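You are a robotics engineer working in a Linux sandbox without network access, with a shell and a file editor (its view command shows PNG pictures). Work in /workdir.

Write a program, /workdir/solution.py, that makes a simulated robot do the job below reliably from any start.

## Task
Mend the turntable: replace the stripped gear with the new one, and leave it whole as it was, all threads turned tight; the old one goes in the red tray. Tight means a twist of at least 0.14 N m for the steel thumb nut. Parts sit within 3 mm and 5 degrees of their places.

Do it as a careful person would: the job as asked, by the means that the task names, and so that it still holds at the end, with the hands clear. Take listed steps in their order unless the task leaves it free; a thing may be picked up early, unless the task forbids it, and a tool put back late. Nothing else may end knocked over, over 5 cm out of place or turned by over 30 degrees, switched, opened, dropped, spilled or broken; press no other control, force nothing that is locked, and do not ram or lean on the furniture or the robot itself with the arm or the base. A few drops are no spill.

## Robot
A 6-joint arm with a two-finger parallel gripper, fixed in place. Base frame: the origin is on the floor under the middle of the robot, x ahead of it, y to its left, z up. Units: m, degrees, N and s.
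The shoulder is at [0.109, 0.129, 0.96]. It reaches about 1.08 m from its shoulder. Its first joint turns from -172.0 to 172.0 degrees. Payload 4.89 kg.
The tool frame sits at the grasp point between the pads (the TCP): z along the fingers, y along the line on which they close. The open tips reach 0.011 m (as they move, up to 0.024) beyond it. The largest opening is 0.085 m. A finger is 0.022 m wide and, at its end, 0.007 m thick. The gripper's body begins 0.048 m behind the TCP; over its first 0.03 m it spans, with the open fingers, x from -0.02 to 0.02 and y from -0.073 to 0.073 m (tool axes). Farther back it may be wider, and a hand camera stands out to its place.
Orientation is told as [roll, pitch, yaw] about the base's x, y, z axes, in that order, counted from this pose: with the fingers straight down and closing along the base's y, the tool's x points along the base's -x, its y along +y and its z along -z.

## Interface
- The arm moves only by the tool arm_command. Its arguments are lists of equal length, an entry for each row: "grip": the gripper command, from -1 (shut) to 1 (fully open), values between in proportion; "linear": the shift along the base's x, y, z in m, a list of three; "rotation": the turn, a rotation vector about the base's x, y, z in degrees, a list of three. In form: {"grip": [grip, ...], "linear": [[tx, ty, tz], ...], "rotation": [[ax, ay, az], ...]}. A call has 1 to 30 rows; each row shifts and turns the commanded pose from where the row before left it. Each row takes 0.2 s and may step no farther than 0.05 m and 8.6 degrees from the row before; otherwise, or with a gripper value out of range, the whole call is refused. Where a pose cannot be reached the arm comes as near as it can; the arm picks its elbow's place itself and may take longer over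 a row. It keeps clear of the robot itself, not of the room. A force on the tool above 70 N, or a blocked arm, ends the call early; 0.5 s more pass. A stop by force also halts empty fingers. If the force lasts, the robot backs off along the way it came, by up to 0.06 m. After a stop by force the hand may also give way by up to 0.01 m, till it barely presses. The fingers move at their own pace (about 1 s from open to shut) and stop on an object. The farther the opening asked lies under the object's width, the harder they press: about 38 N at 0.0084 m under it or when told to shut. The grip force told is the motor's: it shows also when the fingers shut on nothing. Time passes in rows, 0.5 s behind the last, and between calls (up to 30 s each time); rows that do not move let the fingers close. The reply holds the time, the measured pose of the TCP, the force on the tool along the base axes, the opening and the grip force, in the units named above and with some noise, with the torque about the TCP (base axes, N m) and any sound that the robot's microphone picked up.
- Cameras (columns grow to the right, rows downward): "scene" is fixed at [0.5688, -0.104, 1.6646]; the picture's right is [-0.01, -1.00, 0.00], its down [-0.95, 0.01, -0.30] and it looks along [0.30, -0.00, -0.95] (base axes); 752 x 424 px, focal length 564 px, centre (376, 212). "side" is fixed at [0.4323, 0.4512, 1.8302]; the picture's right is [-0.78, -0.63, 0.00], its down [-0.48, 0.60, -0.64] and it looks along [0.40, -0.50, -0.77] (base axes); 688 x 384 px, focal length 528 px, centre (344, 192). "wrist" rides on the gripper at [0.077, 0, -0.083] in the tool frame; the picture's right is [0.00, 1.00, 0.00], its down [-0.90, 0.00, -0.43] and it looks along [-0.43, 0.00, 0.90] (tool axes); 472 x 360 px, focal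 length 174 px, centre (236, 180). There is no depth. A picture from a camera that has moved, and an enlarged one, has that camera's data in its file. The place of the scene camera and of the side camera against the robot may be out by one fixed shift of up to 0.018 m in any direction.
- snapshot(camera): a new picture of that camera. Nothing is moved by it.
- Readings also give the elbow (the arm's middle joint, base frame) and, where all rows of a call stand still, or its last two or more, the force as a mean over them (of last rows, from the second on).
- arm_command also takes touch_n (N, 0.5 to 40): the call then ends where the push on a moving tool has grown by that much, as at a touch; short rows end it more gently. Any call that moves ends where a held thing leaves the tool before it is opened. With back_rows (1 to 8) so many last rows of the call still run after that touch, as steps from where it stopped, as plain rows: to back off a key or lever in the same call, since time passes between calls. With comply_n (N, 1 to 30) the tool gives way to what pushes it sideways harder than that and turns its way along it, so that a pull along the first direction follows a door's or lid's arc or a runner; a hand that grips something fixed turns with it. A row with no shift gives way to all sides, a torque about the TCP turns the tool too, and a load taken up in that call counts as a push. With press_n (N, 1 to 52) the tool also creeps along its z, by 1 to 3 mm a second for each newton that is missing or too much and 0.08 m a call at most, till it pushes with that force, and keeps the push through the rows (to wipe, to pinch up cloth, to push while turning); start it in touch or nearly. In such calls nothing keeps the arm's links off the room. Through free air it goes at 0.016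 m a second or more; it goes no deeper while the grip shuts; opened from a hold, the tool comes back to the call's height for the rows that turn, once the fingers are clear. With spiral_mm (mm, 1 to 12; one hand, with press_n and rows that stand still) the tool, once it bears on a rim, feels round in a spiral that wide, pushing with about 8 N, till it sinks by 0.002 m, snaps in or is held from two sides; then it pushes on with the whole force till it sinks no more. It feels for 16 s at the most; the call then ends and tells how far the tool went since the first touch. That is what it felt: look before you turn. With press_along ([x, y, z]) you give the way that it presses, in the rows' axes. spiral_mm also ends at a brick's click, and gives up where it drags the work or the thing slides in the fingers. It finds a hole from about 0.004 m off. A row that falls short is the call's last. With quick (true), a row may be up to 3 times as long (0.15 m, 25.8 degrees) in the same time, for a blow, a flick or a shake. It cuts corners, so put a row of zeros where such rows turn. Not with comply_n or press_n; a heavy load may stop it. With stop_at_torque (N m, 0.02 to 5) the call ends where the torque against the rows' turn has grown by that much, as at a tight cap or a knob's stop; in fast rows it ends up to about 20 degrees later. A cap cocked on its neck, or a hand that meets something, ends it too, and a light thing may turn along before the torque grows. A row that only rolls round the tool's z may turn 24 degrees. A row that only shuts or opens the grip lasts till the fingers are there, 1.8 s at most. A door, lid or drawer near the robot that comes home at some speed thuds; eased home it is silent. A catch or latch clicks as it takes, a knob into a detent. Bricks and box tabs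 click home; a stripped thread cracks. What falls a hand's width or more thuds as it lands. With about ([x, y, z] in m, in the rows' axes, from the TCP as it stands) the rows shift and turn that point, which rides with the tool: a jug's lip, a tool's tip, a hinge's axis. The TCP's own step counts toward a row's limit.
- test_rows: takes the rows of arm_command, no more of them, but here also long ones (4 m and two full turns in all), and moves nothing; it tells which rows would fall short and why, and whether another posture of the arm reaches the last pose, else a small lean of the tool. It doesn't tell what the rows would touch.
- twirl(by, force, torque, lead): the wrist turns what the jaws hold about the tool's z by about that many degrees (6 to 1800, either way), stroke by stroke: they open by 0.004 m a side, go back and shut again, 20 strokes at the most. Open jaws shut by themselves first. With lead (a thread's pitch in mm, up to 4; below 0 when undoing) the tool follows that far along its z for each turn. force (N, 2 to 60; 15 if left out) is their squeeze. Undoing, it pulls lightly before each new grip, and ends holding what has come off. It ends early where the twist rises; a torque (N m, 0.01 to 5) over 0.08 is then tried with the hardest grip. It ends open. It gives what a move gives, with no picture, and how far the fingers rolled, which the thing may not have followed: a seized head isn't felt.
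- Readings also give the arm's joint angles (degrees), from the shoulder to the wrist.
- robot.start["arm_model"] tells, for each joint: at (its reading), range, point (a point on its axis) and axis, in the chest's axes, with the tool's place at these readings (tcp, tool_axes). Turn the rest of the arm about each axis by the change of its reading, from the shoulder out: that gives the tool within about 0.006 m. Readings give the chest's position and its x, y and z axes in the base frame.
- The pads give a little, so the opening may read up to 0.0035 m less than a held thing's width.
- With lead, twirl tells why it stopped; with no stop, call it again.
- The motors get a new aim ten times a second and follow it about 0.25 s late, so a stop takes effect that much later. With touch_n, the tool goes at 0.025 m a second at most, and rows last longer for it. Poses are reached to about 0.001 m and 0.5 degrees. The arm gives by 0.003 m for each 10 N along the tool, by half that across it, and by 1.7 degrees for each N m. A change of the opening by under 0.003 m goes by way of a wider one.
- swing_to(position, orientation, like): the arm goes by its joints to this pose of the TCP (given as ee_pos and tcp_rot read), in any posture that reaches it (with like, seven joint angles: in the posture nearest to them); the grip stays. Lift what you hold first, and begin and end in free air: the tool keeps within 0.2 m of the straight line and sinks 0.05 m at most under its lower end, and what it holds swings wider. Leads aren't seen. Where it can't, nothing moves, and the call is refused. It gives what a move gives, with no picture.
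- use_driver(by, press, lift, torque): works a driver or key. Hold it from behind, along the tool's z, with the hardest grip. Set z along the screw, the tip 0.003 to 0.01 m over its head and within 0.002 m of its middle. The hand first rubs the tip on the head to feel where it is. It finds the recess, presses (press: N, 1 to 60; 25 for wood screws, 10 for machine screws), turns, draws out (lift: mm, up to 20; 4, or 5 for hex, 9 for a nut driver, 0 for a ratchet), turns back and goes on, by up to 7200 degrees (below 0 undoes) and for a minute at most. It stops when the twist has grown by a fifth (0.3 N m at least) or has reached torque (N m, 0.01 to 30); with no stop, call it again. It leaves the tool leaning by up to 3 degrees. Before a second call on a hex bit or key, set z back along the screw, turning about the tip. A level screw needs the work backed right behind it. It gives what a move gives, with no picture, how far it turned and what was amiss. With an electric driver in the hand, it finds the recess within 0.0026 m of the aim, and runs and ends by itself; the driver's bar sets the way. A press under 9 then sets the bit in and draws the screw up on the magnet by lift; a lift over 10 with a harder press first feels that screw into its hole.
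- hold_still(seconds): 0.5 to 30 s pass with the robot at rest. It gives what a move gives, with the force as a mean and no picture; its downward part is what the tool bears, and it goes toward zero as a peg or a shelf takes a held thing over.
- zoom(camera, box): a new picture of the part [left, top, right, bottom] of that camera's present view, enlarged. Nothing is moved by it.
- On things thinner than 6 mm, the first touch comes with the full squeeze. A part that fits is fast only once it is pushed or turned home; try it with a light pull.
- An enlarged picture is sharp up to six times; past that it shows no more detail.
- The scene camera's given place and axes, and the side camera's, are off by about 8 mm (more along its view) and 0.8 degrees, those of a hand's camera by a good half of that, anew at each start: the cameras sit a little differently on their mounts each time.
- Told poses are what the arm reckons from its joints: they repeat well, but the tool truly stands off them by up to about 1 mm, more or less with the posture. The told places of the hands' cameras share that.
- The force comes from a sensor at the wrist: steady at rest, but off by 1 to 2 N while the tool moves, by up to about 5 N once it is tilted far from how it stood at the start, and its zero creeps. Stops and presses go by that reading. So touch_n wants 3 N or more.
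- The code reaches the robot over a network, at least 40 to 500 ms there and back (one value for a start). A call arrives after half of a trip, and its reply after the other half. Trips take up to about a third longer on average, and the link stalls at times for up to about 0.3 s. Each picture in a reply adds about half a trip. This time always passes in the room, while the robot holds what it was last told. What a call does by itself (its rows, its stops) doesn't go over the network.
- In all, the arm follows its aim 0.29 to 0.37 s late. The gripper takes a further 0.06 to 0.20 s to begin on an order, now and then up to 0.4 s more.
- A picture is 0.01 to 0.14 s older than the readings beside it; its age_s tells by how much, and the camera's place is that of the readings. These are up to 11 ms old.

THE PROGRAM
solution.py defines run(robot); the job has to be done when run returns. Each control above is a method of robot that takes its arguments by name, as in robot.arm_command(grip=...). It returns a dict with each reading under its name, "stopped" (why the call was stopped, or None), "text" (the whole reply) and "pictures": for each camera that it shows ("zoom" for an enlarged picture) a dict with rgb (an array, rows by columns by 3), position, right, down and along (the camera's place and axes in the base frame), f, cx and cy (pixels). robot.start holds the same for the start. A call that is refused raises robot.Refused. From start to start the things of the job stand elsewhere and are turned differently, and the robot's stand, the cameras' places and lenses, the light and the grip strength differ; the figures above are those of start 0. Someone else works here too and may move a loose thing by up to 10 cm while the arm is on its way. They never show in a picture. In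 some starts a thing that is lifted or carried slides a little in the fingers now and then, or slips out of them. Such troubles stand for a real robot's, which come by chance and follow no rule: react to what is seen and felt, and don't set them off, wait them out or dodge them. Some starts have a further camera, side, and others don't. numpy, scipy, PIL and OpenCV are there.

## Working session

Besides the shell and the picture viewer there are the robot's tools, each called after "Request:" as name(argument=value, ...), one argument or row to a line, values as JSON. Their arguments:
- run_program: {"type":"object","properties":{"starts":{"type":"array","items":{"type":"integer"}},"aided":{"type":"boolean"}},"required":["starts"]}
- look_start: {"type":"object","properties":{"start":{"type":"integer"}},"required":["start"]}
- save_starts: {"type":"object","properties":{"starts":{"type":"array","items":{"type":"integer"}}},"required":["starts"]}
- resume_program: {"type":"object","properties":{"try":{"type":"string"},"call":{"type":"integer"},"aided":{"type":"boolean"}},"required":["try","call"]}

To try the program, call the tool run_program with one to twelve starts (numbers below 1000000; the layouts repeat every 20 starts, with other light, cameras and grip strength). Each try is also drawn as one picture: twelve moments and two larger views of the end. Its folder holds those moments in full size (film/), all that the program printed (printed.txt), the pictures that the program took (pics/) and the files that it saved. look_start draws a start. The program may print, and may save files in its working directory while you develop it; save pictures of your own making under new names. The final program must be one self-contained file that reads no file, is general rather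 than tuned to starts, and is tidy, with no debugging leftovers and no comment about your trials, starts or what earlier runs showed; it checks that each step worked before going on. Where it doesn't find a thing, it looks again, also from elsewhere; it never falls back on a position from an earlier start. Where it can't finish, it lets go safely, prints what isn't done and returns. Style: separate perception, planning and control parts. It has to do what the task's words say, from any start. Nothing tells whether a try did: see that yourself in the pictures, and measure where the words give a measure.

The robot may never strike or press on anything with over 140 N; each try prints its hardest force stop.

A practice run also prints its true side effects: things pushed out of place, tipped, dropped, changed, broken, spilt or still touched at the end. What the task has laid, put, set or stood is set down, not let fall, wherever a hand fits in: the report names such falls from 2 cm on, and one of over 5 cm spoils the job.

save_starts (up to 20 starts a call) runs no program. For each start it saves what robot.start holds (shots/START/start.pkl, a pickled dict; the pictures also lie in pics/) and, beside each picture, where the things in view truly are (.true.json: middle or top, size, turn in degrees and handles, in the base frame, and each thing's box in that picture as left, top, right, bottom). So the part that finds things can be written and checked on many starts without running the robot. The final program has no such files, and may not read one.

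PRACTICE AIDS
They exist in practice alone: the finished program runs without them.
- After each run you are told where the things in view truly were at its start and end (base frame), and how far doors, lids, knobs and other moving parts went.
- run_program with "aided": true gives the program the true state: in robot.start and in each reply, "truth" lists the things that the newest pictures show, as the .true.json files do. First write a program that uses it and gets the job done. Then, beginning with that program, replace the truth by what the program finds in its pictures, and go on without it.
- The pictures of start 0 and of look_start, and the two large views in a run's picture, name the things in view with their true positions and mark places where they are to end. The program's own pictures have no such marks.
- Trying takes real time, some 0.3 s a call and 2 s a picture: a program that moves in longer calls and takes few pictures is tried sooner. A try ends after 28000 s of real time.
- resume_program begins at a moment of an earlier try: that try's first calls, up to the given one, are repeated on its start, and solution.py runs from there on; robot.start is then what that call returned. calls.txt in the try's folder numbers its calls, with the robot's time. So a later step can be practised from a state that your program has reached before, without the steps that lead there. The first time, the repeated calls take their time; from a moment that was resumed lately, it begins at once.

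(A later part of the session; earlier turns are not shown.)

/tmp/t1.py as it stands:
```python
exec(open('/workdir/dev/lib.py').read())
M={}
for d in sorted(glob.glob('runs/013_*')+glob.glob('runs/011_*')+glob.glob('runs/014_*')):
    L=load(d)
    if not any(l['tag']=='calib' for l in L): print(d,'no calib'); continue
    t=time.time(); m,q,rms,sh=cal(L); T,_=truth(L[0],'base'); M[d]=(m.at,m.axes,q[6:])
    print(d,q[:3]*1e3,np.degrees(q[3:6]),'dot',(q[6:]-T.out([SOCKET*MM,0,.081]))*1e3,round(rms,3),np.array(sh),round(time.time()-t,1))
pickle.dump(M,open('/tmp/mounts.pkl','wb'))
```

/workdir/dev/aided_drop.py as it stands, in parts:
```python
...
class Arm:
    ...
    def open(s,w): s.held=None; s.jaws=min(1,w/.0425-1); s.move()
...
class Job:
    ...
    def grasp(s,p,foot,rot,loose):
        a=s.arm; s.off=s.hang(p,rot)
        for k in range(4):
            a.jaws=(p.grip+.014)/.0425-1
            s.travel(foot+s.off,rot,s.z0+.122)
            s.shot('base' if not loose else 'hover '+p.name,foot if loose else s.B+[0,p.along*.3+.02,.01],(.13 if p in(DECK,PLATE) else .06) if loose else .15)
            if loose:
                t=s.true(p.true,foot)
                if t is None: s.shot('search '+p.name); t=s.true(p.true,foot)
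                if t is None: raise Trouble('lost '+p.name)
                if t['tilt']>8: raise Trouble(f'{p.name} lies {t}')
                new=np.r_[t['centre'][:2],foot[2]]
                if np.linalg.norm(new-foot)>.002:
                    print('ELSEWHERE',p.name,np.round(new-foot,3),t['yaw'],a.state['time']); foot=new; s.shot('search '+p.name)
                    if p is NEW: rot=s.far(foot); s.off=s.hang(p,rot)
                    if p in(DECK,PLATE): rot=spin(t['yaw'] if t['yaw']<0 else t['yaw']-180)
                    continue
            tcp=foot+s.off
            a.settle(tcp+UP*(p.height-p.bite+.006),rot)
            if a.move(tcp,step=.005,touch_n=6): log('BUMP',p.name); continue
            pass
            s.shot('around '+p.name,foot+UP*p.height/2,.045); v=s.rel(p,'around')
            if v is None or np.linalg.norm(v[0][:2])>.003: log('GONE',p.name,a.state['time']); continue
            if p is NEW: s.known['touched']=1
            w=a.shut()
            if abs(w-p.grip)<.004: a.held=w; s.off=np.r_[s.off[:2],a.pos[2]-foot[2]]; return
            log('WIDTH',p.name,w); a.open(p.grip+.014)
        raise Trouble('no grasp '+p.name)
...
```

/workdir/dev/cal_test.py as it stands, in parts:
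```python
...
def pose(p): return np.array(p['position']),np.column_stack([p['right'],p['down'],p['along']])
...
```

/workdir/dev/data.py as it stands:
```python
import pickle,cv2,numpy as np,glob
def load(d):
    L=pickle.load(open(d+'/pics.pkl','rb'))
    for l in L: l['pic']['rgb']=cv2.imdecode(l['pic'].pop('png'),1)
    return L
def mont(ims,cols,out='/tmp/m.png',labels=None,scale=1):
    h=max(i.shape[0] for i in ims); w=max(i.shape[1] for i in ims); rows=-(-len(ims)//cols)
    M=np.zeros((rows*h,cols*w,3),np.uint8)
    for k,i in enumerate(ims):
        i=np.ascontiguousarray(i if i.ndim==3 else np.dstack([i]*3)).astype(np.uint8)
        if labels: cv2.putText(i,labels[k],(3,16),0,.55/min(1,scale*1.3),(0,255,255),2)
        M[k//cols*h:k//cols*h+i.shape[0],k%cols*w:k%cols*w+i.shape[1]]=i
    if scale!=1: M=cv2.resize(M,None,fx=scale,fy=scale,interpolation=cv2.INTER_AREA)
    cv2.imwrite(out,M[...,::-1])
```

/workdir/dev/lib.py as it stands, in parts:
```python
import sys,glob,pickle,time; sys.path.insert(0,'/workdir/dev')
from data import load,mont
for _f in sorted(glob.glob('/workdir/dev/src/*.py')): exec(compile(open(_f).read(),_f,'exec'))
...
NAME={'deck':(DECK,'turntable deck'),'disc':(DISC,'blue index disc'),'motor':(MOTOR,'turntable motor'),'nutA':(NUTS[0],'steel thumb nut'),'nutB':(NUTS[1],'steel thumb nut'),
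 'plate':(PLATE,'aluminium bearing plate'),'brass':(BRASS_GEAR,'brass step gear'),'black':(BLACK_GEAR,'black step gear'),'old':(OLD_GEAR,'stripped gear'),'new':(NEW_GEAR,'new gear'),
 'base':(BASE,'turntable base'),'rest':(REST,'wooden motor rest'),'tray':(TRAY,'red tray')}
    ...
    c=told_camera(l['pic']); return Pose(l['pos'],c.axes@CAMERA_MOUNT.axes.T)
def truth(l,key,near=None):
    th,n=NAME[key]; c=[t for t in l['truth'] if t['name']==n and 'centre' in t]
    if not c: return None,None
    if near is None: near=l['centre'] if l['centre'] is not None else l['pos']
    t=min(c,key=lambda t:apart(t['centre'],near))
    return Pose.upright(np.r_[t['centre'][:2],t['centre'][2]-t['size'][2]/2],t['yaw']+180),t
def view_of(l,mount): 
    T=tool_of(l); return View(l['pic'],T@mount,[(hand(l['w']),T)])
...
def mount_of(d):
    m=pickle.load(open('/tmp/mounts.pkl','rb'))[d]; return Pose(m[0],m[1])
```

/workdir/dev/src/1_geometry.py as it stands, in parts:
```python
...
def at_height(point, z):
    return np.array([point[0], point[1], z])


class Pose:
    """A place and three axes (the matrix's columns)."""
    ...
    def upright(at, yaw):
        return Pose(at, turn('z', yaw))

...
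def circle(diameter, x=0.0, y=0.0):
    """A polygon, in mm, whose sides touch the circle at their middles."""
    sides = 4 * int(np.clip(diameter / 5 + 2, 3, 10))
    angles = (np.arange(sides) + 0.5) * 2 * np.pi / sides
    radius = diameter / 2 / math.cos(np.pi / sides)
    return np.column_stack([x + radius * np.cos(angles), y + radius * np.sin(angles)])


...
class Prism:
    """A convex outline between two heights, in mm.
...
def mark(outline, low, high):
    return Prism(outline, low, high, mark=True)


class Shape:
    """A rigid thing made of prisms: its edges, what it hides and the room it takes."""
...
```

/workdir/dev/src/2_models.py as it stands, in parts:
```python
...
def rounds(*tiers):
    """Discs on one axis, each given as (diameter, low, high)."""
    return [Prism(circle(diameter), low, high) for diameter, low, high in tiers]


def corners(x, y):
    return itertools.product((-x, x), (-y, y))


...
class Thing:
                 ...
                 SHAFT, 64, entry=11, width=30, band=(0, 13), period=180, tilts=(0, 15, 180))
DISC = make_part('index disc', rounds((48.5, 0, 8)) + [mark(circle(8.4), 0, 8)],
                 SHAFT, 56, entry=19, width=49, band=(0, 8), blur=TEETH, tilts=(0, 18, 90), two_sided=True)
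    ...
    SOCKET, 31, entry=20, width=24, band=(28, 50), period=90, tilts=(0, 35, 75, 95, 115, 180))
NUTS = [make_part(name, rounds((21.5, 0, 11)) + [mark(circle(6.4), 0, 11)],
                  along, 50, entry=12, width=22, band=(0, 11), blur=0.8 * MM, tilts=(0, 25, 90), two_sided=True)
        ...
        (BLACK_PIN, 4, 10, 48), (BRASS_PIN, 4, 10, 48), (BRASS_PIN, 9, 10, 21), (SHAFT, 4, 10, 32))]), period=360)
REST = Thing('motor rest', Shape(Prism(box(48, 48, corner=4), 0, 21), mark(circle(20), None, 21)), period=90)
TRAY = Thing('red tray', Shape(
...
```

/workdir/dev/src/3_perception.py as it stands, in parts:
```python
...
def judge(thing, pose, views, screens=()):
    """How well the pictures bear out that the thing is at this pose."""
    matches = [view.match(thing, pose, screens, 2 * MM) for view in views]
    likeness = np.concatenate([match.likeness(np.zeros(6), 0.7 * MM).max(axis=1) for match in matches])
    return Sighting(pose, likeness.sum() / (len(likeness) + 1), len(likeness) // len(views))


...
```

View /tmp/m2.png

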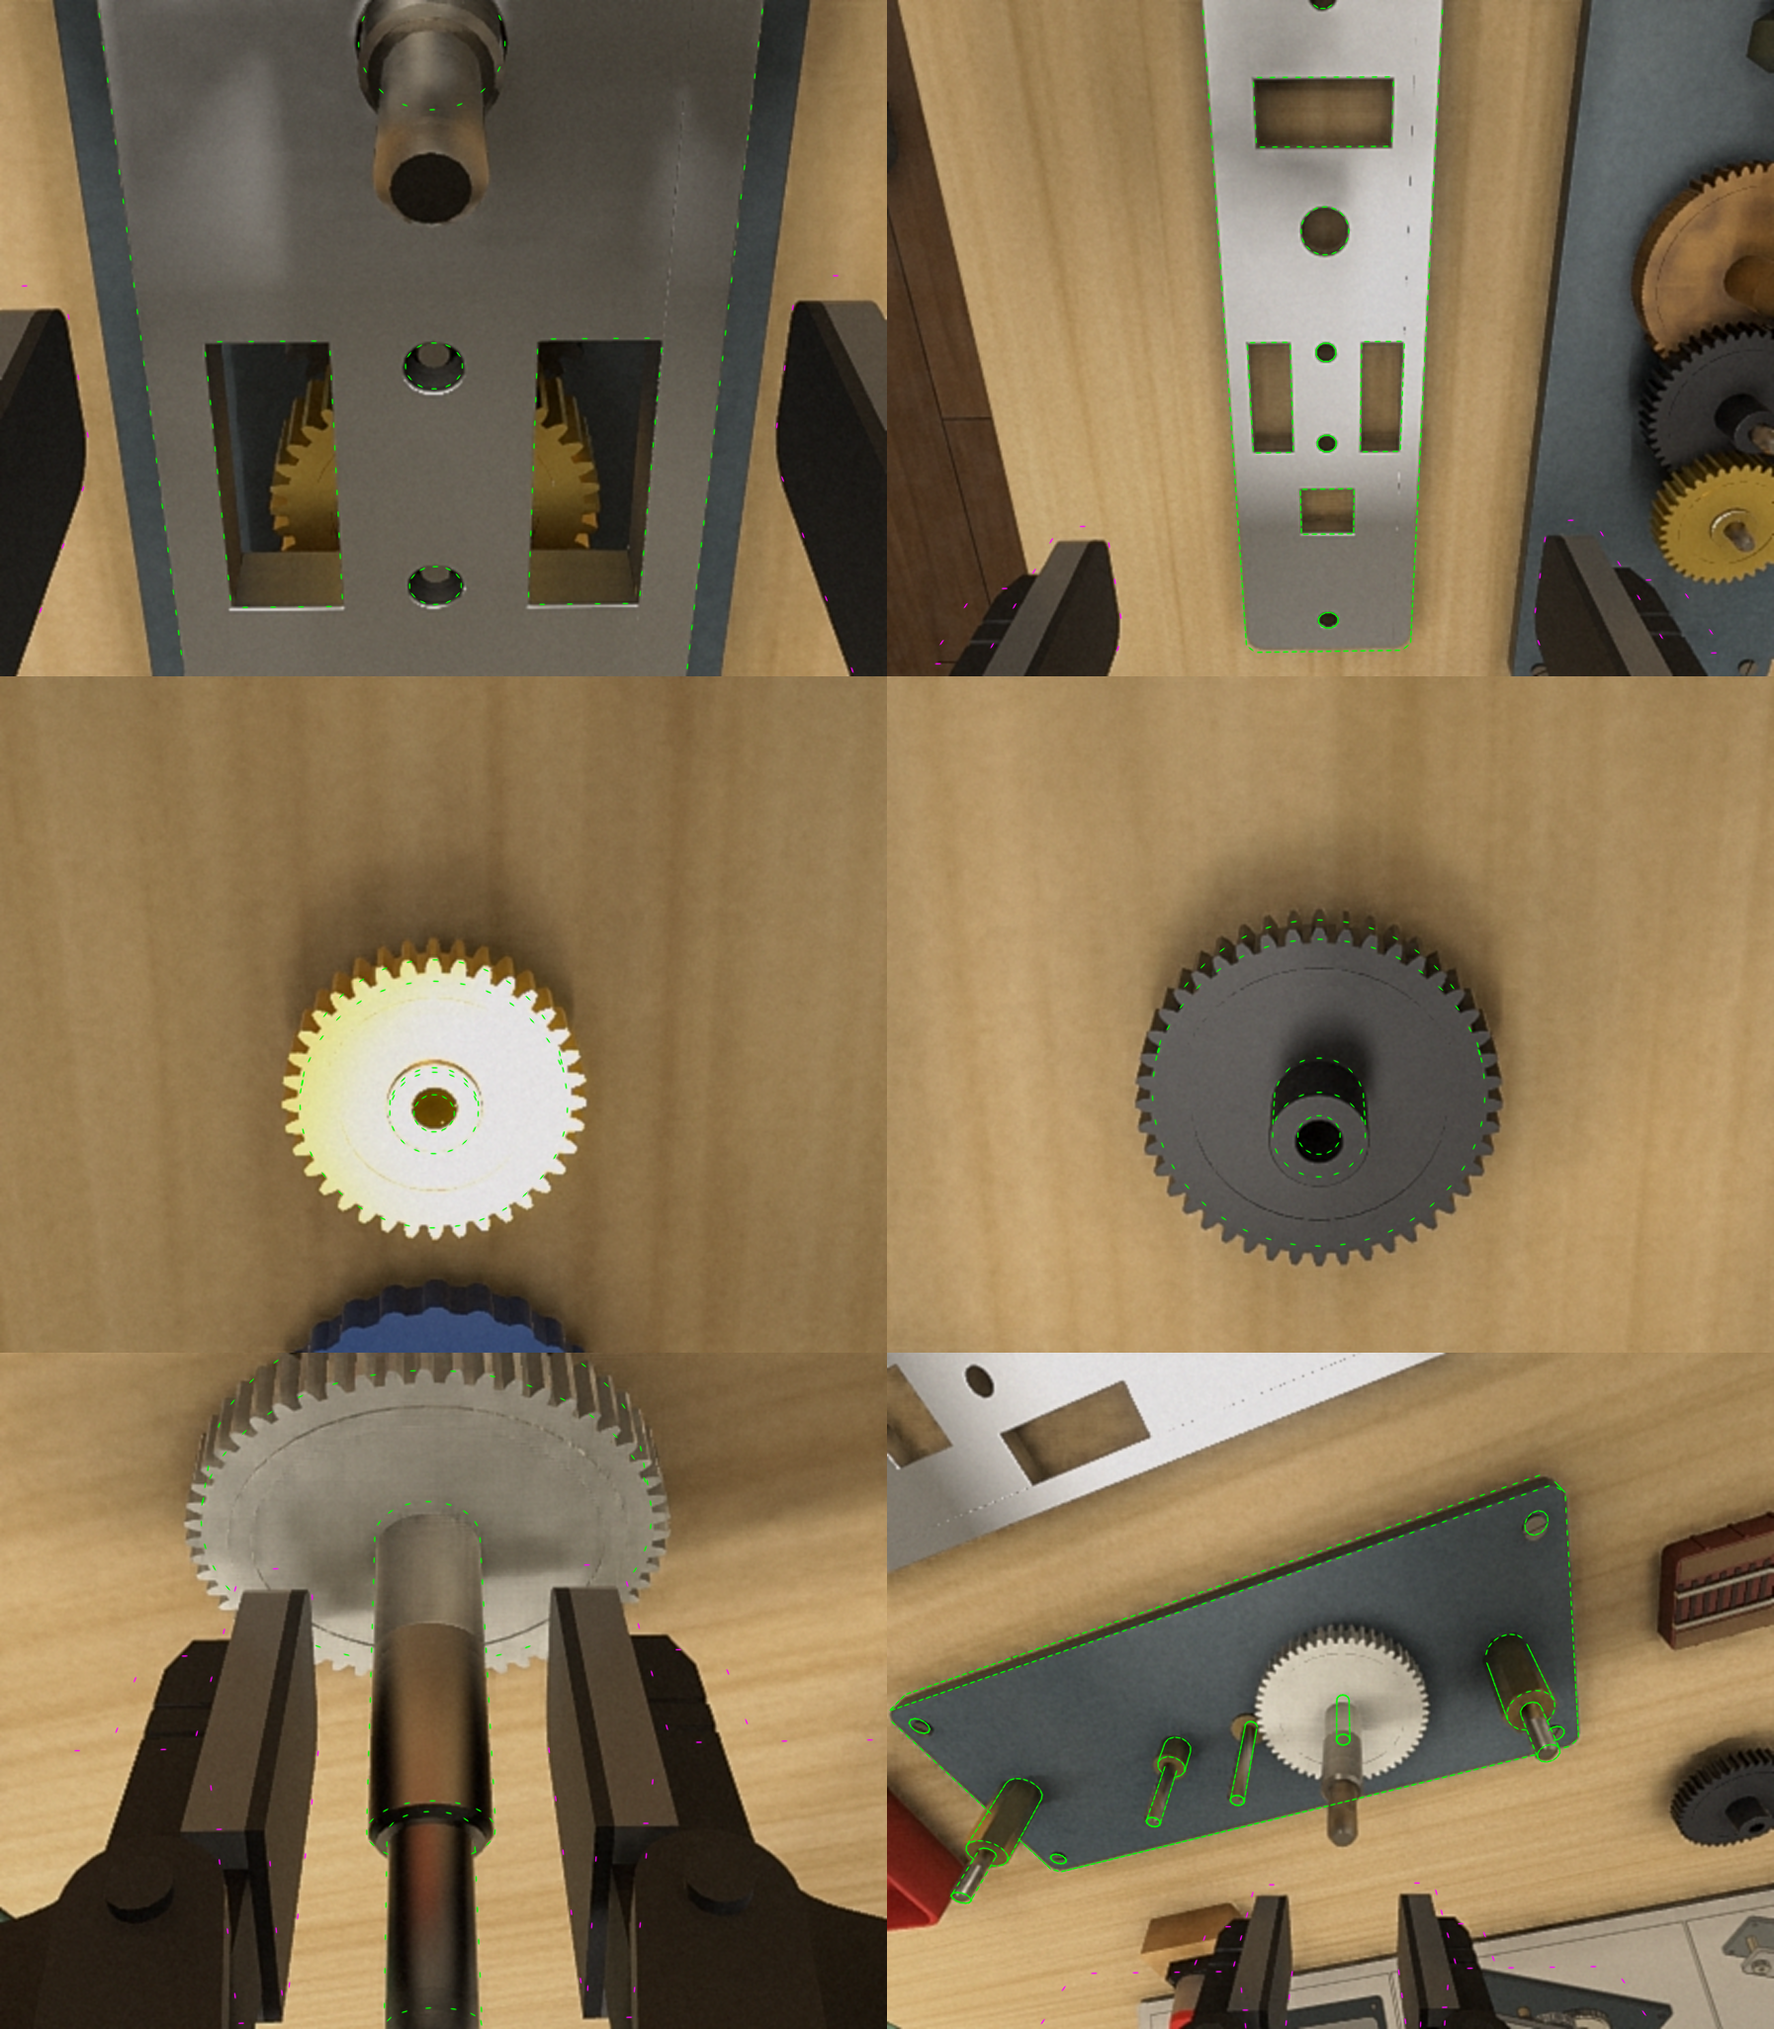

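View /tmp/m.png

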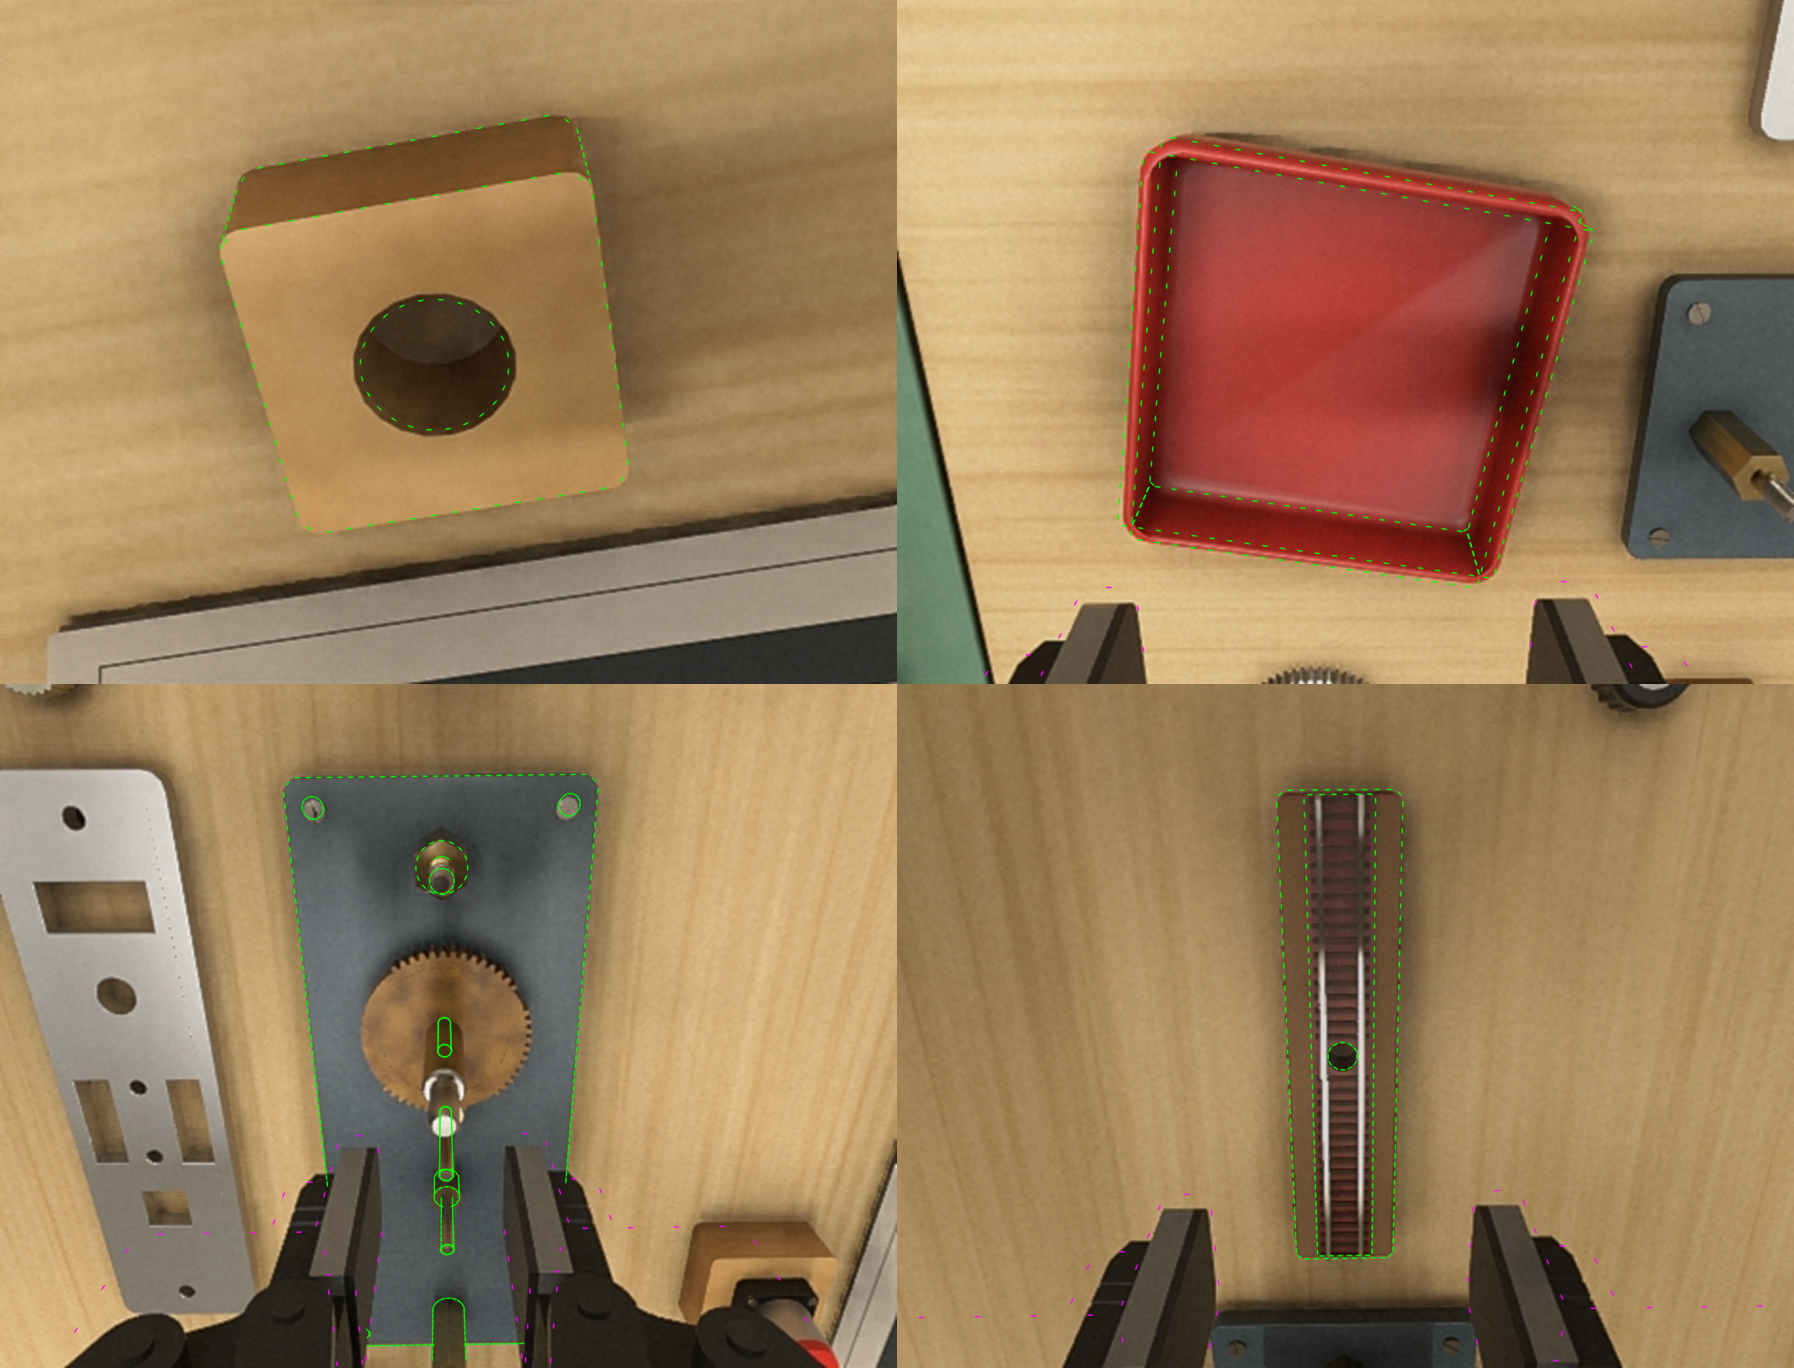

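```bash
cd /workdir && cat >> dev/lib.py <<'EOF'
BYNAME={n:th for th,n in NAME.values()}
def others(l,t):
    out=[]
    for o in l['truth']:
        if o is not t and 'centre' in o and o['name'] in BYNAME and o.get('tilt',0)<6:
            out.append((BYNAME[o['name']].shape,Pose.upright(np.r_[o['centre'][:2],o['centre'][2]-o['size'][2]/2],o['yaw']+180)))
    return out
def cases(keys,tags,dirs):
    for d in dirs:
        L=load(d); m=mount_of(d)
        for l in L:
            w=l['tag'].split(); key=w[-1]; tag=' '.join(w[:-1])
            if w[0]=='seated' and 'base' in keys: key='base'; tag='seated'
            if key in keys and tag in tags:
                P,t=truth(l,key)
                if t is None or t['tilt']>1: continue
                yield d,l,key,view_of(l,m),P,t,others(l,t)
D13=sorted(glob.glob('runs/013_*')); D14=sorted(glob.glob('runs/014_*'))
EOF
cat > /tmp/dims.py <<'EOF'
exec(open('/workdir/dev/lib.py').read())
import dataclasses
S={
'deck':(('deck',),dict(l=136,w=30,h=13,c=3,b=8,bh=13,iw=17,ih=13,rw=10.6,rh=14),lambda l,w,h,c,b,bh,iw,ih,rw,rh:[Prism(box(l,w,corner=c),0,h),mark(circle(b),0,bh),mark(box(134,iw),None,ih)]),
'disc':(('disc',),dict(d=48.5,h=8,b=8.4),lambda d,h,b:rounds((d,0,h))+[mark(circle(b),0,h)]),
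'nut':(('nutA','nutB'),dict(d=21.5,h=11,b=6.4),lambda d,h,b:rounds((d,0,h))+[mark(circle(b),0,h)]),
'brass':(('brass',),dict(d=36,lo=9,hi=17.5,hub=11,h=19.5,b=5),lambda d,lo,hi,hub,h,b:rounds((13.5,0,lo),(d,lo,hi),(hub,hi,h))+[mark(circle(b),0,h)]),
'black':(('black',),dict(d=44,lo=9,hi=17,hub=11,h=28,b=5),lambda d,lo,hi,hub,h,b:rounds((15,0,lo),(d,lo,hi),(hub,hi,h))+[mark(circle(b),0,h)]),
'gear':(('new','old'),dict(d=54,hi=8,s=12,sh=44,t=8,th=61),lambda d,hi,s,sh,t,th:rounds((d,0,hi),(s,hi,sh),(t,sh,th))),
'motor':(('motor',),dict(d=24,f=28,c=3,lo=19,hi=27,h=50,b=6),lambda d,f,c,lo,hi,h,b:rounds((11,0,8),(d,hi,h))+[Prism(box(16,16),11,lo),Prism(box(f,f,corner=c),lo,hi),mark(circle(b),None,h)]),
'rest':(('rest',),dict(w=48,c=4,h=21,b=21),lambda w,c,h,b:[Prism(box(w,w,corner=c),0,h),mark(circle(b),None,h)]),
'tray':(('tray',),dict(o=55,t=4,h=30,f=104,l=100),lambda o,t,h,f,l:[Prism(box(f,f,corner=6),0,4)]+[Prism(box(*s,x,y),4,h) for s,x,y in(((t,l),o-t/2,0),((t,l),t/2-o,0),((l,t),0,o-t/2),((l,t),0,t/2-o))]),
'base':(('base',),dict(l=226,w=90,h=10,c=5,sx=105,sy=37,sd=6,pd=13,td=5.5,th=61,bp=3.4,rp=-25.6,st=92.5),lambda l,w,h,c,sx,sy,sd,pd,td,th,bp,rp,st:[Prism(box(l,w,corner=c),0,h),*[mark(circle(sd,x,y),None,h+.5) for x,y in corners(sx,sy)],*[Prism(circle(dd,x),lo,hi) for x,dd,lo,hi in((st,pd,10,42),(-st,pd,10,42),(st,td,42,th),(-st,td,42,th),(bp,4,10,48),(rp,4,10,48),(rp,9,10,21),(SHAFT,4,10,32))]]),
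}
for name in sys.argv[1:]:
    keys,par,mk=S[name]; th0=NAME[keys[0]][0]
    C=list(cases(keys,('hover','parked','around','held','','seated') if name=='base' else ('hover','parked','around','held',''),D13[:6]))
    C=C[::max(1,len(C)//24)]
    T=lambda p: Thing('x',Shape(*mk(**p)),blur=th0.blur)
    poses=[c[4] if name not in('base',) else at for c in C for at in [Pose(at_height(c[4].at,.74),c[4].axes)]]
    for it in range(3):
        th=T(par); R=[fit(th,P,[c[3]],c[6],ON_A_LEVEL,.003) for P,c in zip(poses,C)]; poses=[r.pose for r in R]
        err=np.array([(r.pose.at-c[4].at)[:2] for r,c in zip(R,C)])*1e3
        print(name,it,len(C),{k:round(v,2) for k,v in par.items()},'share',np.percentile([r.share for r in R],[0,50,100]),'err',err.mean(0),err.std(0),flush=True)
        if it==2: break
        for k in par:
            if k in('rw','rh'): continue
            ds=np.arange(-1.5,1.6,.5); sc=[]
            for dv in ds:
                th=T({**par,k:par[k]+dv}); J=[judge(th,P,[c[3]],c[6]) for P,c in zip(poses,C)]; sc.append(np.mean([j.share for j in J]))
            i=int(np.clip(np.argmax(sc),1,len(ds)-2)); a,b,c_=sc[i-1:i+2]
            par[k]+=ds[i]+.5*np.clip((c_-a)/max(4*b-2*a-2*c_,1e-6),-1,1)
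EOF
export OMP_NUM_THREADS=1 OPENBLAS_NUM_THREADS=1
(timeout 560 python3 /tmp/dims.py deck disc nut brass black gear > /tmp/d1.txt 2>&1 &  timeout 560 python3 /tmp/dims.py motor rest tray base > /tmp/d2.txt 2>&1; wait); cat /tmp/d1.txt /tmp/d2.txt | sed 's/np.float64//g'
```

```text
deck 0 36 {'l': 136, 'w': 30, 'h': 13, 'c': 3, 'b': 8, 'bh': 13, 'iw': 17, 'ih': 13, 'rw': 10.6, 'rh': 14} share [0.53 0.77 0.84] err [-0.15  1.53] [0.46 0.88]
deck 1 36 {'l': (135.21), 'w': (29.79), 'h': (12.58), 'c': (2.2), 'b': (8.49), 'bh': (11.75), 'iw': (16.52), 'ih': (13.31), 'rw': 10.6, 'rh': 14} share [0.53 0.81 0.88] err [-0.17  1.54] [0.46 0.88]
deck 2 36 {'l': (135.34), 'w': (29.82), 'h': (12.35), 'c': (1.44), 'b': (7.49), 'bh': (10.75), 'iw': (16.47), 'ih': (13.43), 'rw': 10.6, 'rh': 14} share [0.52 0.81 0.89] err [-0.16  1.52] [0.46 0.88]
disc 0 36 {'d': 48.5, 'h': 8, 'b': 8.4} share [0.63 0.68 0.79] err [-0.05  0.02] [0.36 0.68]
disc 1 36 {'d': (48.96), 'h': (8.02), 'b': (8.04)} share [0.63 0.7  0.81] err [-0.05 -0.02] [0.36 0.69]
disc 2 36 {'d': (48.97), 'h': (7.96), 'b': (8.05)} share [0.63 0.7  0.81] err [-0.05 -0.05] [0.36 0.69]
nut 0 32 {'d': 21.5, 'h': 11, 'b': 6.4} share [0.   0.73 0.78] err [-0.36  0.01] [0.46 0.66]
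nut 1 32 {'d': (21.93), 'h': (10.92), 'b': (6.32)} share [0.   0.77 0.8 ] err [-0.37  0.02] [0.48 0.68]
nut 2 32 {'d': (21.94), 'h': (10.85), 'b': (6.32)} share [0.   0.77 0.8 ] err [-0.38 -0.01] [0.49 0.7 ]
brass 0 39 {'d': 36, 'lo': 9, 'hi': 17.5, 'hub': 11, 'h': 19.5, 'b': 5} share [0.43 0.52 0.59] err [-0.04 -0.45] [0.5  0.93]
brass 1 39 {'d': (36.28), 'lo': (9.32), 'hi': (17.81), 'hub': (9.5), 'h': (18.62), 'b': (4.91)} share [0.51 0.57 0.65] err [-0.05 -0.4 ] [0.47 0.94]
brass 2 39 {'d': (36.29), 'lo': (9.42), 'hi': (17.83), 'hub': (9.34), 'h': (17.12), 'b': (3.91)} share [0.52 0.59 0.73] err [-0.07 -0.38] [0.49 0.94]
black 0 39 {'d': 44, 'lo': 9, 'hi': 17, 'hub': 11, 'h': 28, 'b': 5} share [0.   0.54 0.62] err [-0.06  0.01] [0.59 0.7 ]
black 1 39 {'d': (44.65), 'lo': (9.34), 'hi': (16.85), 'hub': (11.85), 'h': (28.22), 'b': (5.07)} share [0.   0.59 0.67] err [-0.08 -0.04] [0.48 0.71]
black 2 39 {'d': (45.12), 'lo': (9.62), 'hi': (16.66), 'hub': (11.96), 'h': (28.11), 'b': (5.05)} share [0.   0.59 0.69] err [-0.07 -0.05] [0.48 0.72]
gear 0 37 {'d': 54, 'hi': 8, 's': 12, 'sh': 44, 't': 8, 'th': 61} share [0.4  0.56 0.63] err [-0.28  0.22] [0.61 0.92]
gear 1 37 {'d': (54.12), 'hi': (8.38), 's': (11.83), 'sh': (43.5), 't': (7.8), 'th': (60.22)} share [0.38 0.56 0.64] err [-0.28  0.28] [0.6  0.94]
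gear 2 37 {'d': (54.1), 'hi': (8.45), 's': (11.76), 'sh': (43.27), 't': (7.95), 'th': (60.32)} share [0.38 0.57 0.64] err [-0.29  0.32] [0.62 0.95]
motor 0 37 {'d': 24, 'f': 28, 'c': 3, 'lo': 19, 'hi': 27, 'h': 50, 'b': 6} share [0.72 0.82 0.85] err [ 0.32 -0.26] [0.57 1.03]
motor 1 37 {'d': (23.46), 'f': (28.09), 'c': (3.58), 'lo': (18.56), 'hi': (27.04), 'h': (49.98), 'b': (5.97)} share [0.76 0.84 0.87] err [ 0.31 -0.26] [0.58 1.02]
motor 2 37 {'d': (23.46), 'f': (28.06), 'c': (3.69), 'lo': (18.56), 'hi': (27.02), 'h': (49.99), 'b': (5.97)} share [0.75 0.84 0.87] err [ 0.3  -0.27] [0.58 1.02]
rest 0 6 {'w': 48, 'c': 4, 'h': 21, 'b': 21} share [0.8  0.81 0.84] err [-0.09 -0.05] [0.35 0.84]
rest 1 6 {'w': (48.12), 'c': (3.49), 'h': (21.16), 'b': (21.8)} share [0.82 0.85 0.88] err [-0.08 -0.03] [0.35 0.84]
rest 2 6 {'w': (48.06), 'c': (3.5), 'h': (21.13), 'b': (21.8)} share [0.83 0.85 0.88] err [-0.09 -0.04] [0.35 0.84]
tray 0 6 {'o': 55, 't': 4, 'h': 30, 'f': 104, 'l': 100} share [0.47 0.53 0.55] err [-0.09 -0.2 ] [0.83 0.87]
tray 1 6 {'o': (55.15), 't': (3.27), 'h': (29.39), 'f': (102.6), 'l': (98.5)} share [0.54 0.64 0.68] err [-0.11 -0.01] [0.8  0.86]
tray 2 6 {'o': (55.03), 't': (2.98), 'h': (29.42), 'f': (102.56), 'l': (97.0)} share [0.57 0.66 0.7 ] err [-0.14 -0.01] [0.75 0.87]
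base 0 27 {'l': 226, 'w': 90, 'h': 10, 'c': 5, 'sx': 105, 'sy': 37, 'sd': 6, 'pd': 13, 'td': 5.5, 'th': 61, 'bp': 3.4, 'rp': -25.6, 'st': 92.5} share [0.61 0.75 0.85] err [0.13 0.2 ] [0.36 0.68]
base 1 27 {'l': (225.86), 'w': (89.87), 'h': (9.53), 'c': (4.73), 'sx': (104.37), 'sy': (36.2), 'sd': (6.18), 'pd': (13.3), 'td': (5.44), 'th': (59.75), 'bp': (3.03), 'rp': (-25.23), 'st': (92.42)} share [0.66 0.81 0.89] err [0.11 0.18] [0.36 0.66]
base 2 27 {'l': (225.97), 'w': (89.97), 'h': (9.51), 'c': (5.14), 'sx': (104.31), 'sy': (36.17), 'sd': (6.15), 'pd': (13.27), 'td': (5.26), 'th': (59.52), 'bp': (3.04), 'rp': (-25.32), 'st': (92.31)} share [0.66 0.82 0.9 ] err [0.12 0.17] [0.36 0.67]
```

```bash
cd /workdir && export OMP_NUM_THREADS=1 OPENBLAS_NUM_THREADS=1 && python3 - <<'EOF'
import re
s=open('dev/lib.py').read()
s=s.replace("return Pose.upright(np.r_[t['centre'][:2],t['centre'][2]-t['size'][2]/2],t['yaw']+180),t","return tpose(l,t),t")
s=s.replace("out.append((BYNAME[o['name']].shape,Pose.upright(np.r_[o['centre'][:2],o['centre'][2]-o['size'][2]/2],o['yaw']+180)))","out.append((BYNAME[o['name']].shape,tpose(l,o)))")
s=s.replace("def truth(l,","def tpose(l,t): return Pose.upright(np.r_[t['centre'][:2],t['foot_top_z'][0]-.74+l['z0']]+l.get('shift',0),t['yaw']+180)\ndef truth(l,")
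s=s.replace("from data import load,mont","""from data import mont
import data,os
def load(d):
    L=data.load(d); sh=pickle.load(open('/tmp/shifts.pkl','rb')).get(d,0) if os.path.exists('/tmp/shifts.pkl') else 0
    for l in L: l['z0']=L[-1]['z0']; l['shift']=sh
    return L""")
open('dev/lib.py','w').write(s)
s=open('dev/src/2_models.py').read()
s=s.replace("rounds((48.5, 0, 8)) + [mark(circle(8.4), 0, 8)]","rounds((49, 0, 8)) + [mark(circle(8.1), 0, 8)]")
s=s.replace("rounds((21.5, 0, 11)) + [mark(circle(6.4), 0, 11)]","rounds((22, 0, 11)) + [mark(circle(6.3), 0, 11)]")
s=s.replace("mark(circle(20), None, 21)","mark(circle(21.8), None, 21)").replace("box(48, 48, corner=4)","box(48, 48, corner=3.5)")
open('dev/src/2_models.py','w').write(s)
EOF
sed -i "s/m,q,rms,sh=cal(L)/m,q,rms,sh=cal(L,L[-1]['z0']+.081)/; s/^    print(d,q.*/    print(d[5:],round(L[-1]['z0'],4),(q[6:]-T.out([SOCKET*MM,0,.081]))*1e3,round(rms,2))/" /tmp/t1.py; rm -f /tmp/shifts.pkl; python3 /tmp/t1.py | head -14
cat > /tmp/t3.py <<'EOF'
exec(open('/workdir/dev/lib.py').read())
S={}
for d in D13:
    E={}
    for _,l,key,v,P,t,o in cases(('plate','disc','nutA','nutB','base','motor','rest'),('hover','parked','around','held','','seated'),[d]):
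        r=fit(NAME[key][0],P,[v],o,ON_A_LEVEL,.003)
        if r.share>.5: E.setdefault(key[:3],[]).append((r.pose.at-P.at)[:2]*1e3)
    m=np.mean([np.mean(e,0) for e in E.values()],0); S[d]=np.r_[m*1e-3,0]
    print(d[5:],m,{k:(np.mean(e,0)-m).round(1).tolist() for k,e in E.items()})
pickle.dump(S,open('/tmp/shifts.pkl','wb'))
EOF
python3 /tmp/t3.py
```

```text
013_start21 [ 0.08 -0.19] {'bas': [-0.0, 0.5], 'dis': [-0.0, -0.0], 'res': [-0.1, 0.3], 'mot': [0.7, 0.0], 'nut': [-0.3, 0.1], 'pla': [-0.3, -0.8]}
013_start23 [0.13 0.17] {'bas': [0.0, -0.0], 'dis': [0.1, -0.1], 'res': [-0.1, -0.4], 'mot': [0.7, 0.2], 'nut': [-0.7, 0.4], 'pla': [-0.2, -0.1]}
013_start24 [-0.38 -1.36] {'bas': [0.1, 0.4], 'dis': [0.3, 0.1], 'res': [-0.2, -0.2], 'mot': [0.0, -0.8], 'nut': [-0.1, 0.4], 'pla': [-0.2, 0.1]}
013_start25 [0.38 0.7 ] {'bas': [0.0, -0.1], 'dis': [-0.2, -0.1], 'res': [-0.1, 0.4], 'mot': [0.3, 0.2], 'nut': [-0.2, -0.1], 'pla': [0.2, -0.2]}
013_start26 [-0.11 -0.22] {'bas': [0.2, 0.2], 'dis': [-0.2, 0.2], 'res': [-0.2, 0.0], 'mot': [0.8, -0.2], 'nut': [-0.5, 0.1], 'pla': [-0.1, -0.3]}
013_start27 [-0.23 -0.1 ] {'bas': [-0.2, 0.5], 'dis': [-0.2, -0.6], 'res': [0.1, 0.7], 'mot': [1.0, 0.2], 'nut': [-0.6, -0.2], 'pla': [-0.1, -0.7]}
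013_start28 [ 0.36 -1.23] {'bas': [-0.0, 0.1], 'dis': [-0.2, -0.3], 'res': [-0.1, 0.5], 'mot': [0.5, 0.2], 'nut': [0.1, -0.0], 'pla': [-0.2, -0.5]}
013_start34 [-0.16  0.33] {'bas': [-0.1, 0.4], 'dis': [-0.4, -0.6], 'res': [0.2, 0.5], 'mot': [1.2, 0.1], 'nut': [-0.7, 0.1], 'pla': [-0.2, -0.5]}
013_start36 [-0.07 -0.19] {'bas': [0.0, 0.0]}
013_start38 [ 0.24 -0.05] {'bas': [0.1, 0.3], 'dis': [-0.5, 0.3], 'res': [0.2, 0.3], 'mot': [0.6, -0.2], 'nut': [-0.2, -0.0], 'pla': [-0.1, -0.6]}
013_start40 [ 0.28 -0.41] {'bas': [0.1, 0.4], 'dis': [-0.5, -0.2], 'res': [0.0, 0.4], 'mot': [1.2, 0.2], 'nut': [-0.5, -0.1], 'pla': [-0.2, -0.6]}
013_start42 [ 0.19 -0.39] {'bas': [-0.2, 0.3], 'dis': [0.1, -0.2], 'res': [-0.1, -0.0], 'mot': [0.5, 0.1], 'nut': [-0.3, 0.2], 'pla': [0.0, -0.5]}Traceback (most recent call last):
  File "/tmp/t1.py", line 4, in <module>
    L=load(d)
  File "<string>", line 6, in load
KeyError: 'z0'
```

```bash
cd /workdir && export OMP_NUM_THREADS=1 OPENBLAS_NUM_THREADS=1 && sed -i "s/l\['z0'\]=L\[-1\]\['z0'\]/l['z0']=L[-1].get('z0',.74)/" dev/lib.py && rm /tmp/shifts.pkl && python3 /tmp/t1.py >/dev/null && python3 /tmp/t3.py && python3 - <<'EOF'
s=open('/tmp/dims.py').read()
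s=s.replace("poses=[r.pose for r in R]","pass").replace("[Pose(at_height(c[4].at,.74),c[4].axes)]","[c[4]]").replace("D13[:6]","D13").replace("len(C)//24","len(C)//44").replace("range(3)","range(4)").replace("it==2","it==3")
s=s.replace("print(name,it,len(C),{k:round(v,2)","if it in(0,3): print(name,it,len(C),{k:round(float(v),1)")
s=s.replace("np.percentile([r.share for r in R],[0,50,100])","np.percentile([r.share for r in R],[0,10,50,100])")
open('/tmp/dims.py','w').write(s)
EOF
(timeout 500 python3 /tmp/dims.py deck brass black > /tmp/d1.txt 2>&1 &  timeout 500 python3 /tmp/dims.py gear motor base > /tmp/d2.txt 2>&1; wait); cat /tmp/d1.txt /tmp/d2.txt
```

```text
013_start21 [ 0.03 -0.02] {'bas': [0.0, 0.4], 'dis': [0.0, 0.1], 'res': [-0.2, 0.2], 'mot': [0.5, -0.1], 'nut': [-0.2, 0.1], 'pla': [-0.2, -0.7]}
013_start23 [0.08 0.3 ] {'bas': [0.1, -0.1], 'dis': [0.2, -0.0], 'res': [-0.2, -0.5], 'mot': [0.5, 0.1], 'nut': [-0.5, 0.5], 'pla': [-0.1, 0.0]}
013_start24 [-0.37 -1.39] {'bas': [0.1, 0.5], 'dis': [0.3, 0.1], 'res': [-0.2, -0.2], 'mot': [0.1, -0.8], 'nut': [-0.1, 0.4], 'pla': [-0.2, 0.1]}
013_start25 [0.41 0.63] {'bas': [0.0, -0.0], 'dis': [-0.3, -0.2], 'res': [-0.1, 0.4], 'mot': [0.4, 0.2], 'nut': [-0.3, -0.1], 'pla': [0.2, -0.3]}
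013_start26 [-0.21  0.04] {'bas': [0.2, 0.1], 'dis': [-0.1, 0.4], 'res': [-0.3, -0.2], 'mot': [0.5, -0.4], 'nut': [-0.3, 0.1], 'pla': [-0.0, -0.0]}
013_start27 [-0.36  0.24] {'bas': [-0.1, 0.3], 'dis': [-0.0, -0.3], 'res': [-0.1, 0.4], 'mot': [0.5, -0.1], 'nut': [-0.3, -0.1], 'pla': [0.0, -0.3]}
013_start28 [ 0.31 -1.11] {'bas': [0.0, 0.1], 'dis': [-0.2, -0.2], 'res': [-0.2, 0.4], 'mot': [0.4, 0.1], 'nut': [0.1, 0.1], 'pla': [-0.2, -0.4]}
013_start34 [-0.25  0.57] {'bas': [-0.0, 0.3], 'dis': [-0.3, -0.4], 'res': [0.1, 0.3], 'mot': [0.9, -0.0], 'nut': [-0.5, 0.1], 'pla': [-0.1, -0.2]}
013_start36 [-0.07 -0.11] {'bas': [0.0, 0.0]}
013_start38 [0.19 0.16] {'bas': [0.1, 0.2], 'dis': [-0.4, 0.5], 'res': [0.1, 0.1], 'mot': [0.3, -0.4], 'nut': [-0.1, -0.0], 'pla': [0.0, -0.4]}
013_start40 [ 0.19 -0.17] {'bas': [0.1, 0.2], 'dis': [-0.4, -0.0], 'res': [-0.1, 0.2], 'mot': [0.8, 0.0], 'nut': [-0.3, -0.0], 'pla': [-0.1, -0.4]}
013_start42 [ 0.11 -0.24] {'bas': [-0.2, 0.2], 'dis': [0.2, -0.1], 'res': [-0.2, -0.2], 'mot': [0.3, -0.0], 'nut': [-0.2, 0.3], 'pla': [0.1, -0.3]}
deck 0 64 {'l': 136.0, 'w': 30.0, 'h': 13.0, 'c': 3.0, 'b': 8.0, 'bh': 13.0, 'iw': 17.0, 'ih': 13.0, 'rw': 10.6, 'rh': 14.0} share [0.52 0.55 0.76 0.84] err [-0.08  1.5 ] [0.36 0.6 ]
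deck 3 64 {'l': 137.7, 'w': 29.8, 'h': 12.5, 'c': 4.3, 'b': 7.5, 'bh': 10.0, 'iw': 16.5, 'ih': 12.7, 'rw': 10.6, 'rh': 14.0} share [0.5  0.53 0.8  0.89] err [-0.09  0.51] [0.35 0.78]
brass 0 66 {'d': 36.0, 'lo': 9.0, 'hi': 17.5, 'hub': 11.0, 'h': 19.5, 'b': 5.0} share [0.43 0.48 0.53 0.6 ] err [-0.01 -0.26] [0.42 0.52]
brass 3 66 {'d': 36.3, 'lo': 10.0, 'hi': 18.2, 'hub': 9.7, 'h': 16.5, 'b': 2.9} share [0.48 0.55 0.62 0.75] err [-0.01  0.07] [0.4 0.5]
black 0 66 {'d': 44.0, 'lo': 9.0, 'hi': 17.0, 'hub': 11.0, 'h': 28.0, 'b': 5.0} share [0.   0.45 0.54 0.64] err [-0.02 -0.07] [0.48 0.47]
black 3 66 {'d': 45.0, 'lo': 9.9, 'hi': 17.0, 'hub': 12.0, 'h': 28.3, 'b': 5.0} share [0.   0.5  0.6  0.69] err [-0.04  0.05] [0.38 0.49]
gear 0 66 {'d': 54.0, 'hi': 8.0, 's': 12.0, 'sh': 44.0, 't': 8.0, 'th': 61.0} share [0.4  0.45 0.56 0.63] err [-0.17  0.16] [0.5  0.46]
gear 3 66 {'d': 54.2, 'hi': 7.8, 's': 11.9, 'sh': 42.7, 't': 7.9, 'th': 59.6} share [0.37 0.44 0.56 0.63] err [-0.05  0.1 ] [0.46 0.52]
motor 0 64 {'d': 24.0, 'f': 28.0, 'c': 3.0, 'lo': 19.0, 'hi': 27.0, 'h': 50.0, 'b': 6.0} share [0.65 0.72 0.82 0.85] err [ 0.47 -0.14] [0.47 0.4 ]
motor 3 64 {'d': 23.3, 'f': 27.8, 'c': 3.6, 'lo': 19.3, 'hi': 27.8, 'h': 50.6, 'b': 5.9} share [0.71 0.76 0.84 0.87] err [-0.08 -0.06] [0.42 0.38]
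base 0 48 {'l': 226.0, 'w': 90.0, 'h': 10.0, 'c': 5.0, 'sx': 105.0, 'sy': 37.0, 'sd': 6.0, 'pd': 13.0, 'td': 5.5, 'th': 61.0, 'bp': 3.4, 'rp': -25.6, 'st': 92.5} share [0.61 0.65 0.74 0.85] err [0.12 0.28] [0.31 0.43]
base 3 48 {'l': 226.3, 'w': 89.8, 'h': 9.5, 'c': 4.9, 'sx': 104.4, 'sy': 36.1, 'sd': 6.1, 'pd': 13.3, 'td': 4.3, 'th': 60.1, 'bp': 3.4, 'rp': -24.8, 'st': 92.2} share [0.67 0.7  0.81 0.89] err [0.11 0.16] [0.28 0.39]
```

```bash
cd /workdir && export OMP_NUM_THREADS=1 && cat > /tmp/t4.py <<'EOF'
exec(open('/workdir/dev/lib.py').read())
ims=[]
for d in D14:
    L=load(d); m=mount_of(d)
    for l in L:
        if l['tag'] in('close fall deck',):
            P,t=truth(l,'deck')
            if t: ims.append((t['tilt'],t['foot_top_z'],l['pic']['rgb']))
print([(a,b) for a,b,c in ims[::3]])
S=[c for a,b,c in ims[:3]]+[c for a,b,c in ims if a>90][:3]
mont([cv2.resize(c,None,fx=1.35,fy=1.35,interpolation=cv2.INTER_CUBIC) for c in S],3)
EOF
python3 /tmp/t4.py
```

```text
[(0, [0.74, 0.754]), (180, [0.74, 0.754]), (0, [0.74, 0.754]), (0, [0.74, 0.754]), (0, [0.804, 0.818]), (0, [0.74, 0.754]), (11, [0.74, 0.769]), (0, [0.74, 0.754]), (0, [0.74, 0.754]), (0, [0.804, 0.818])]
```

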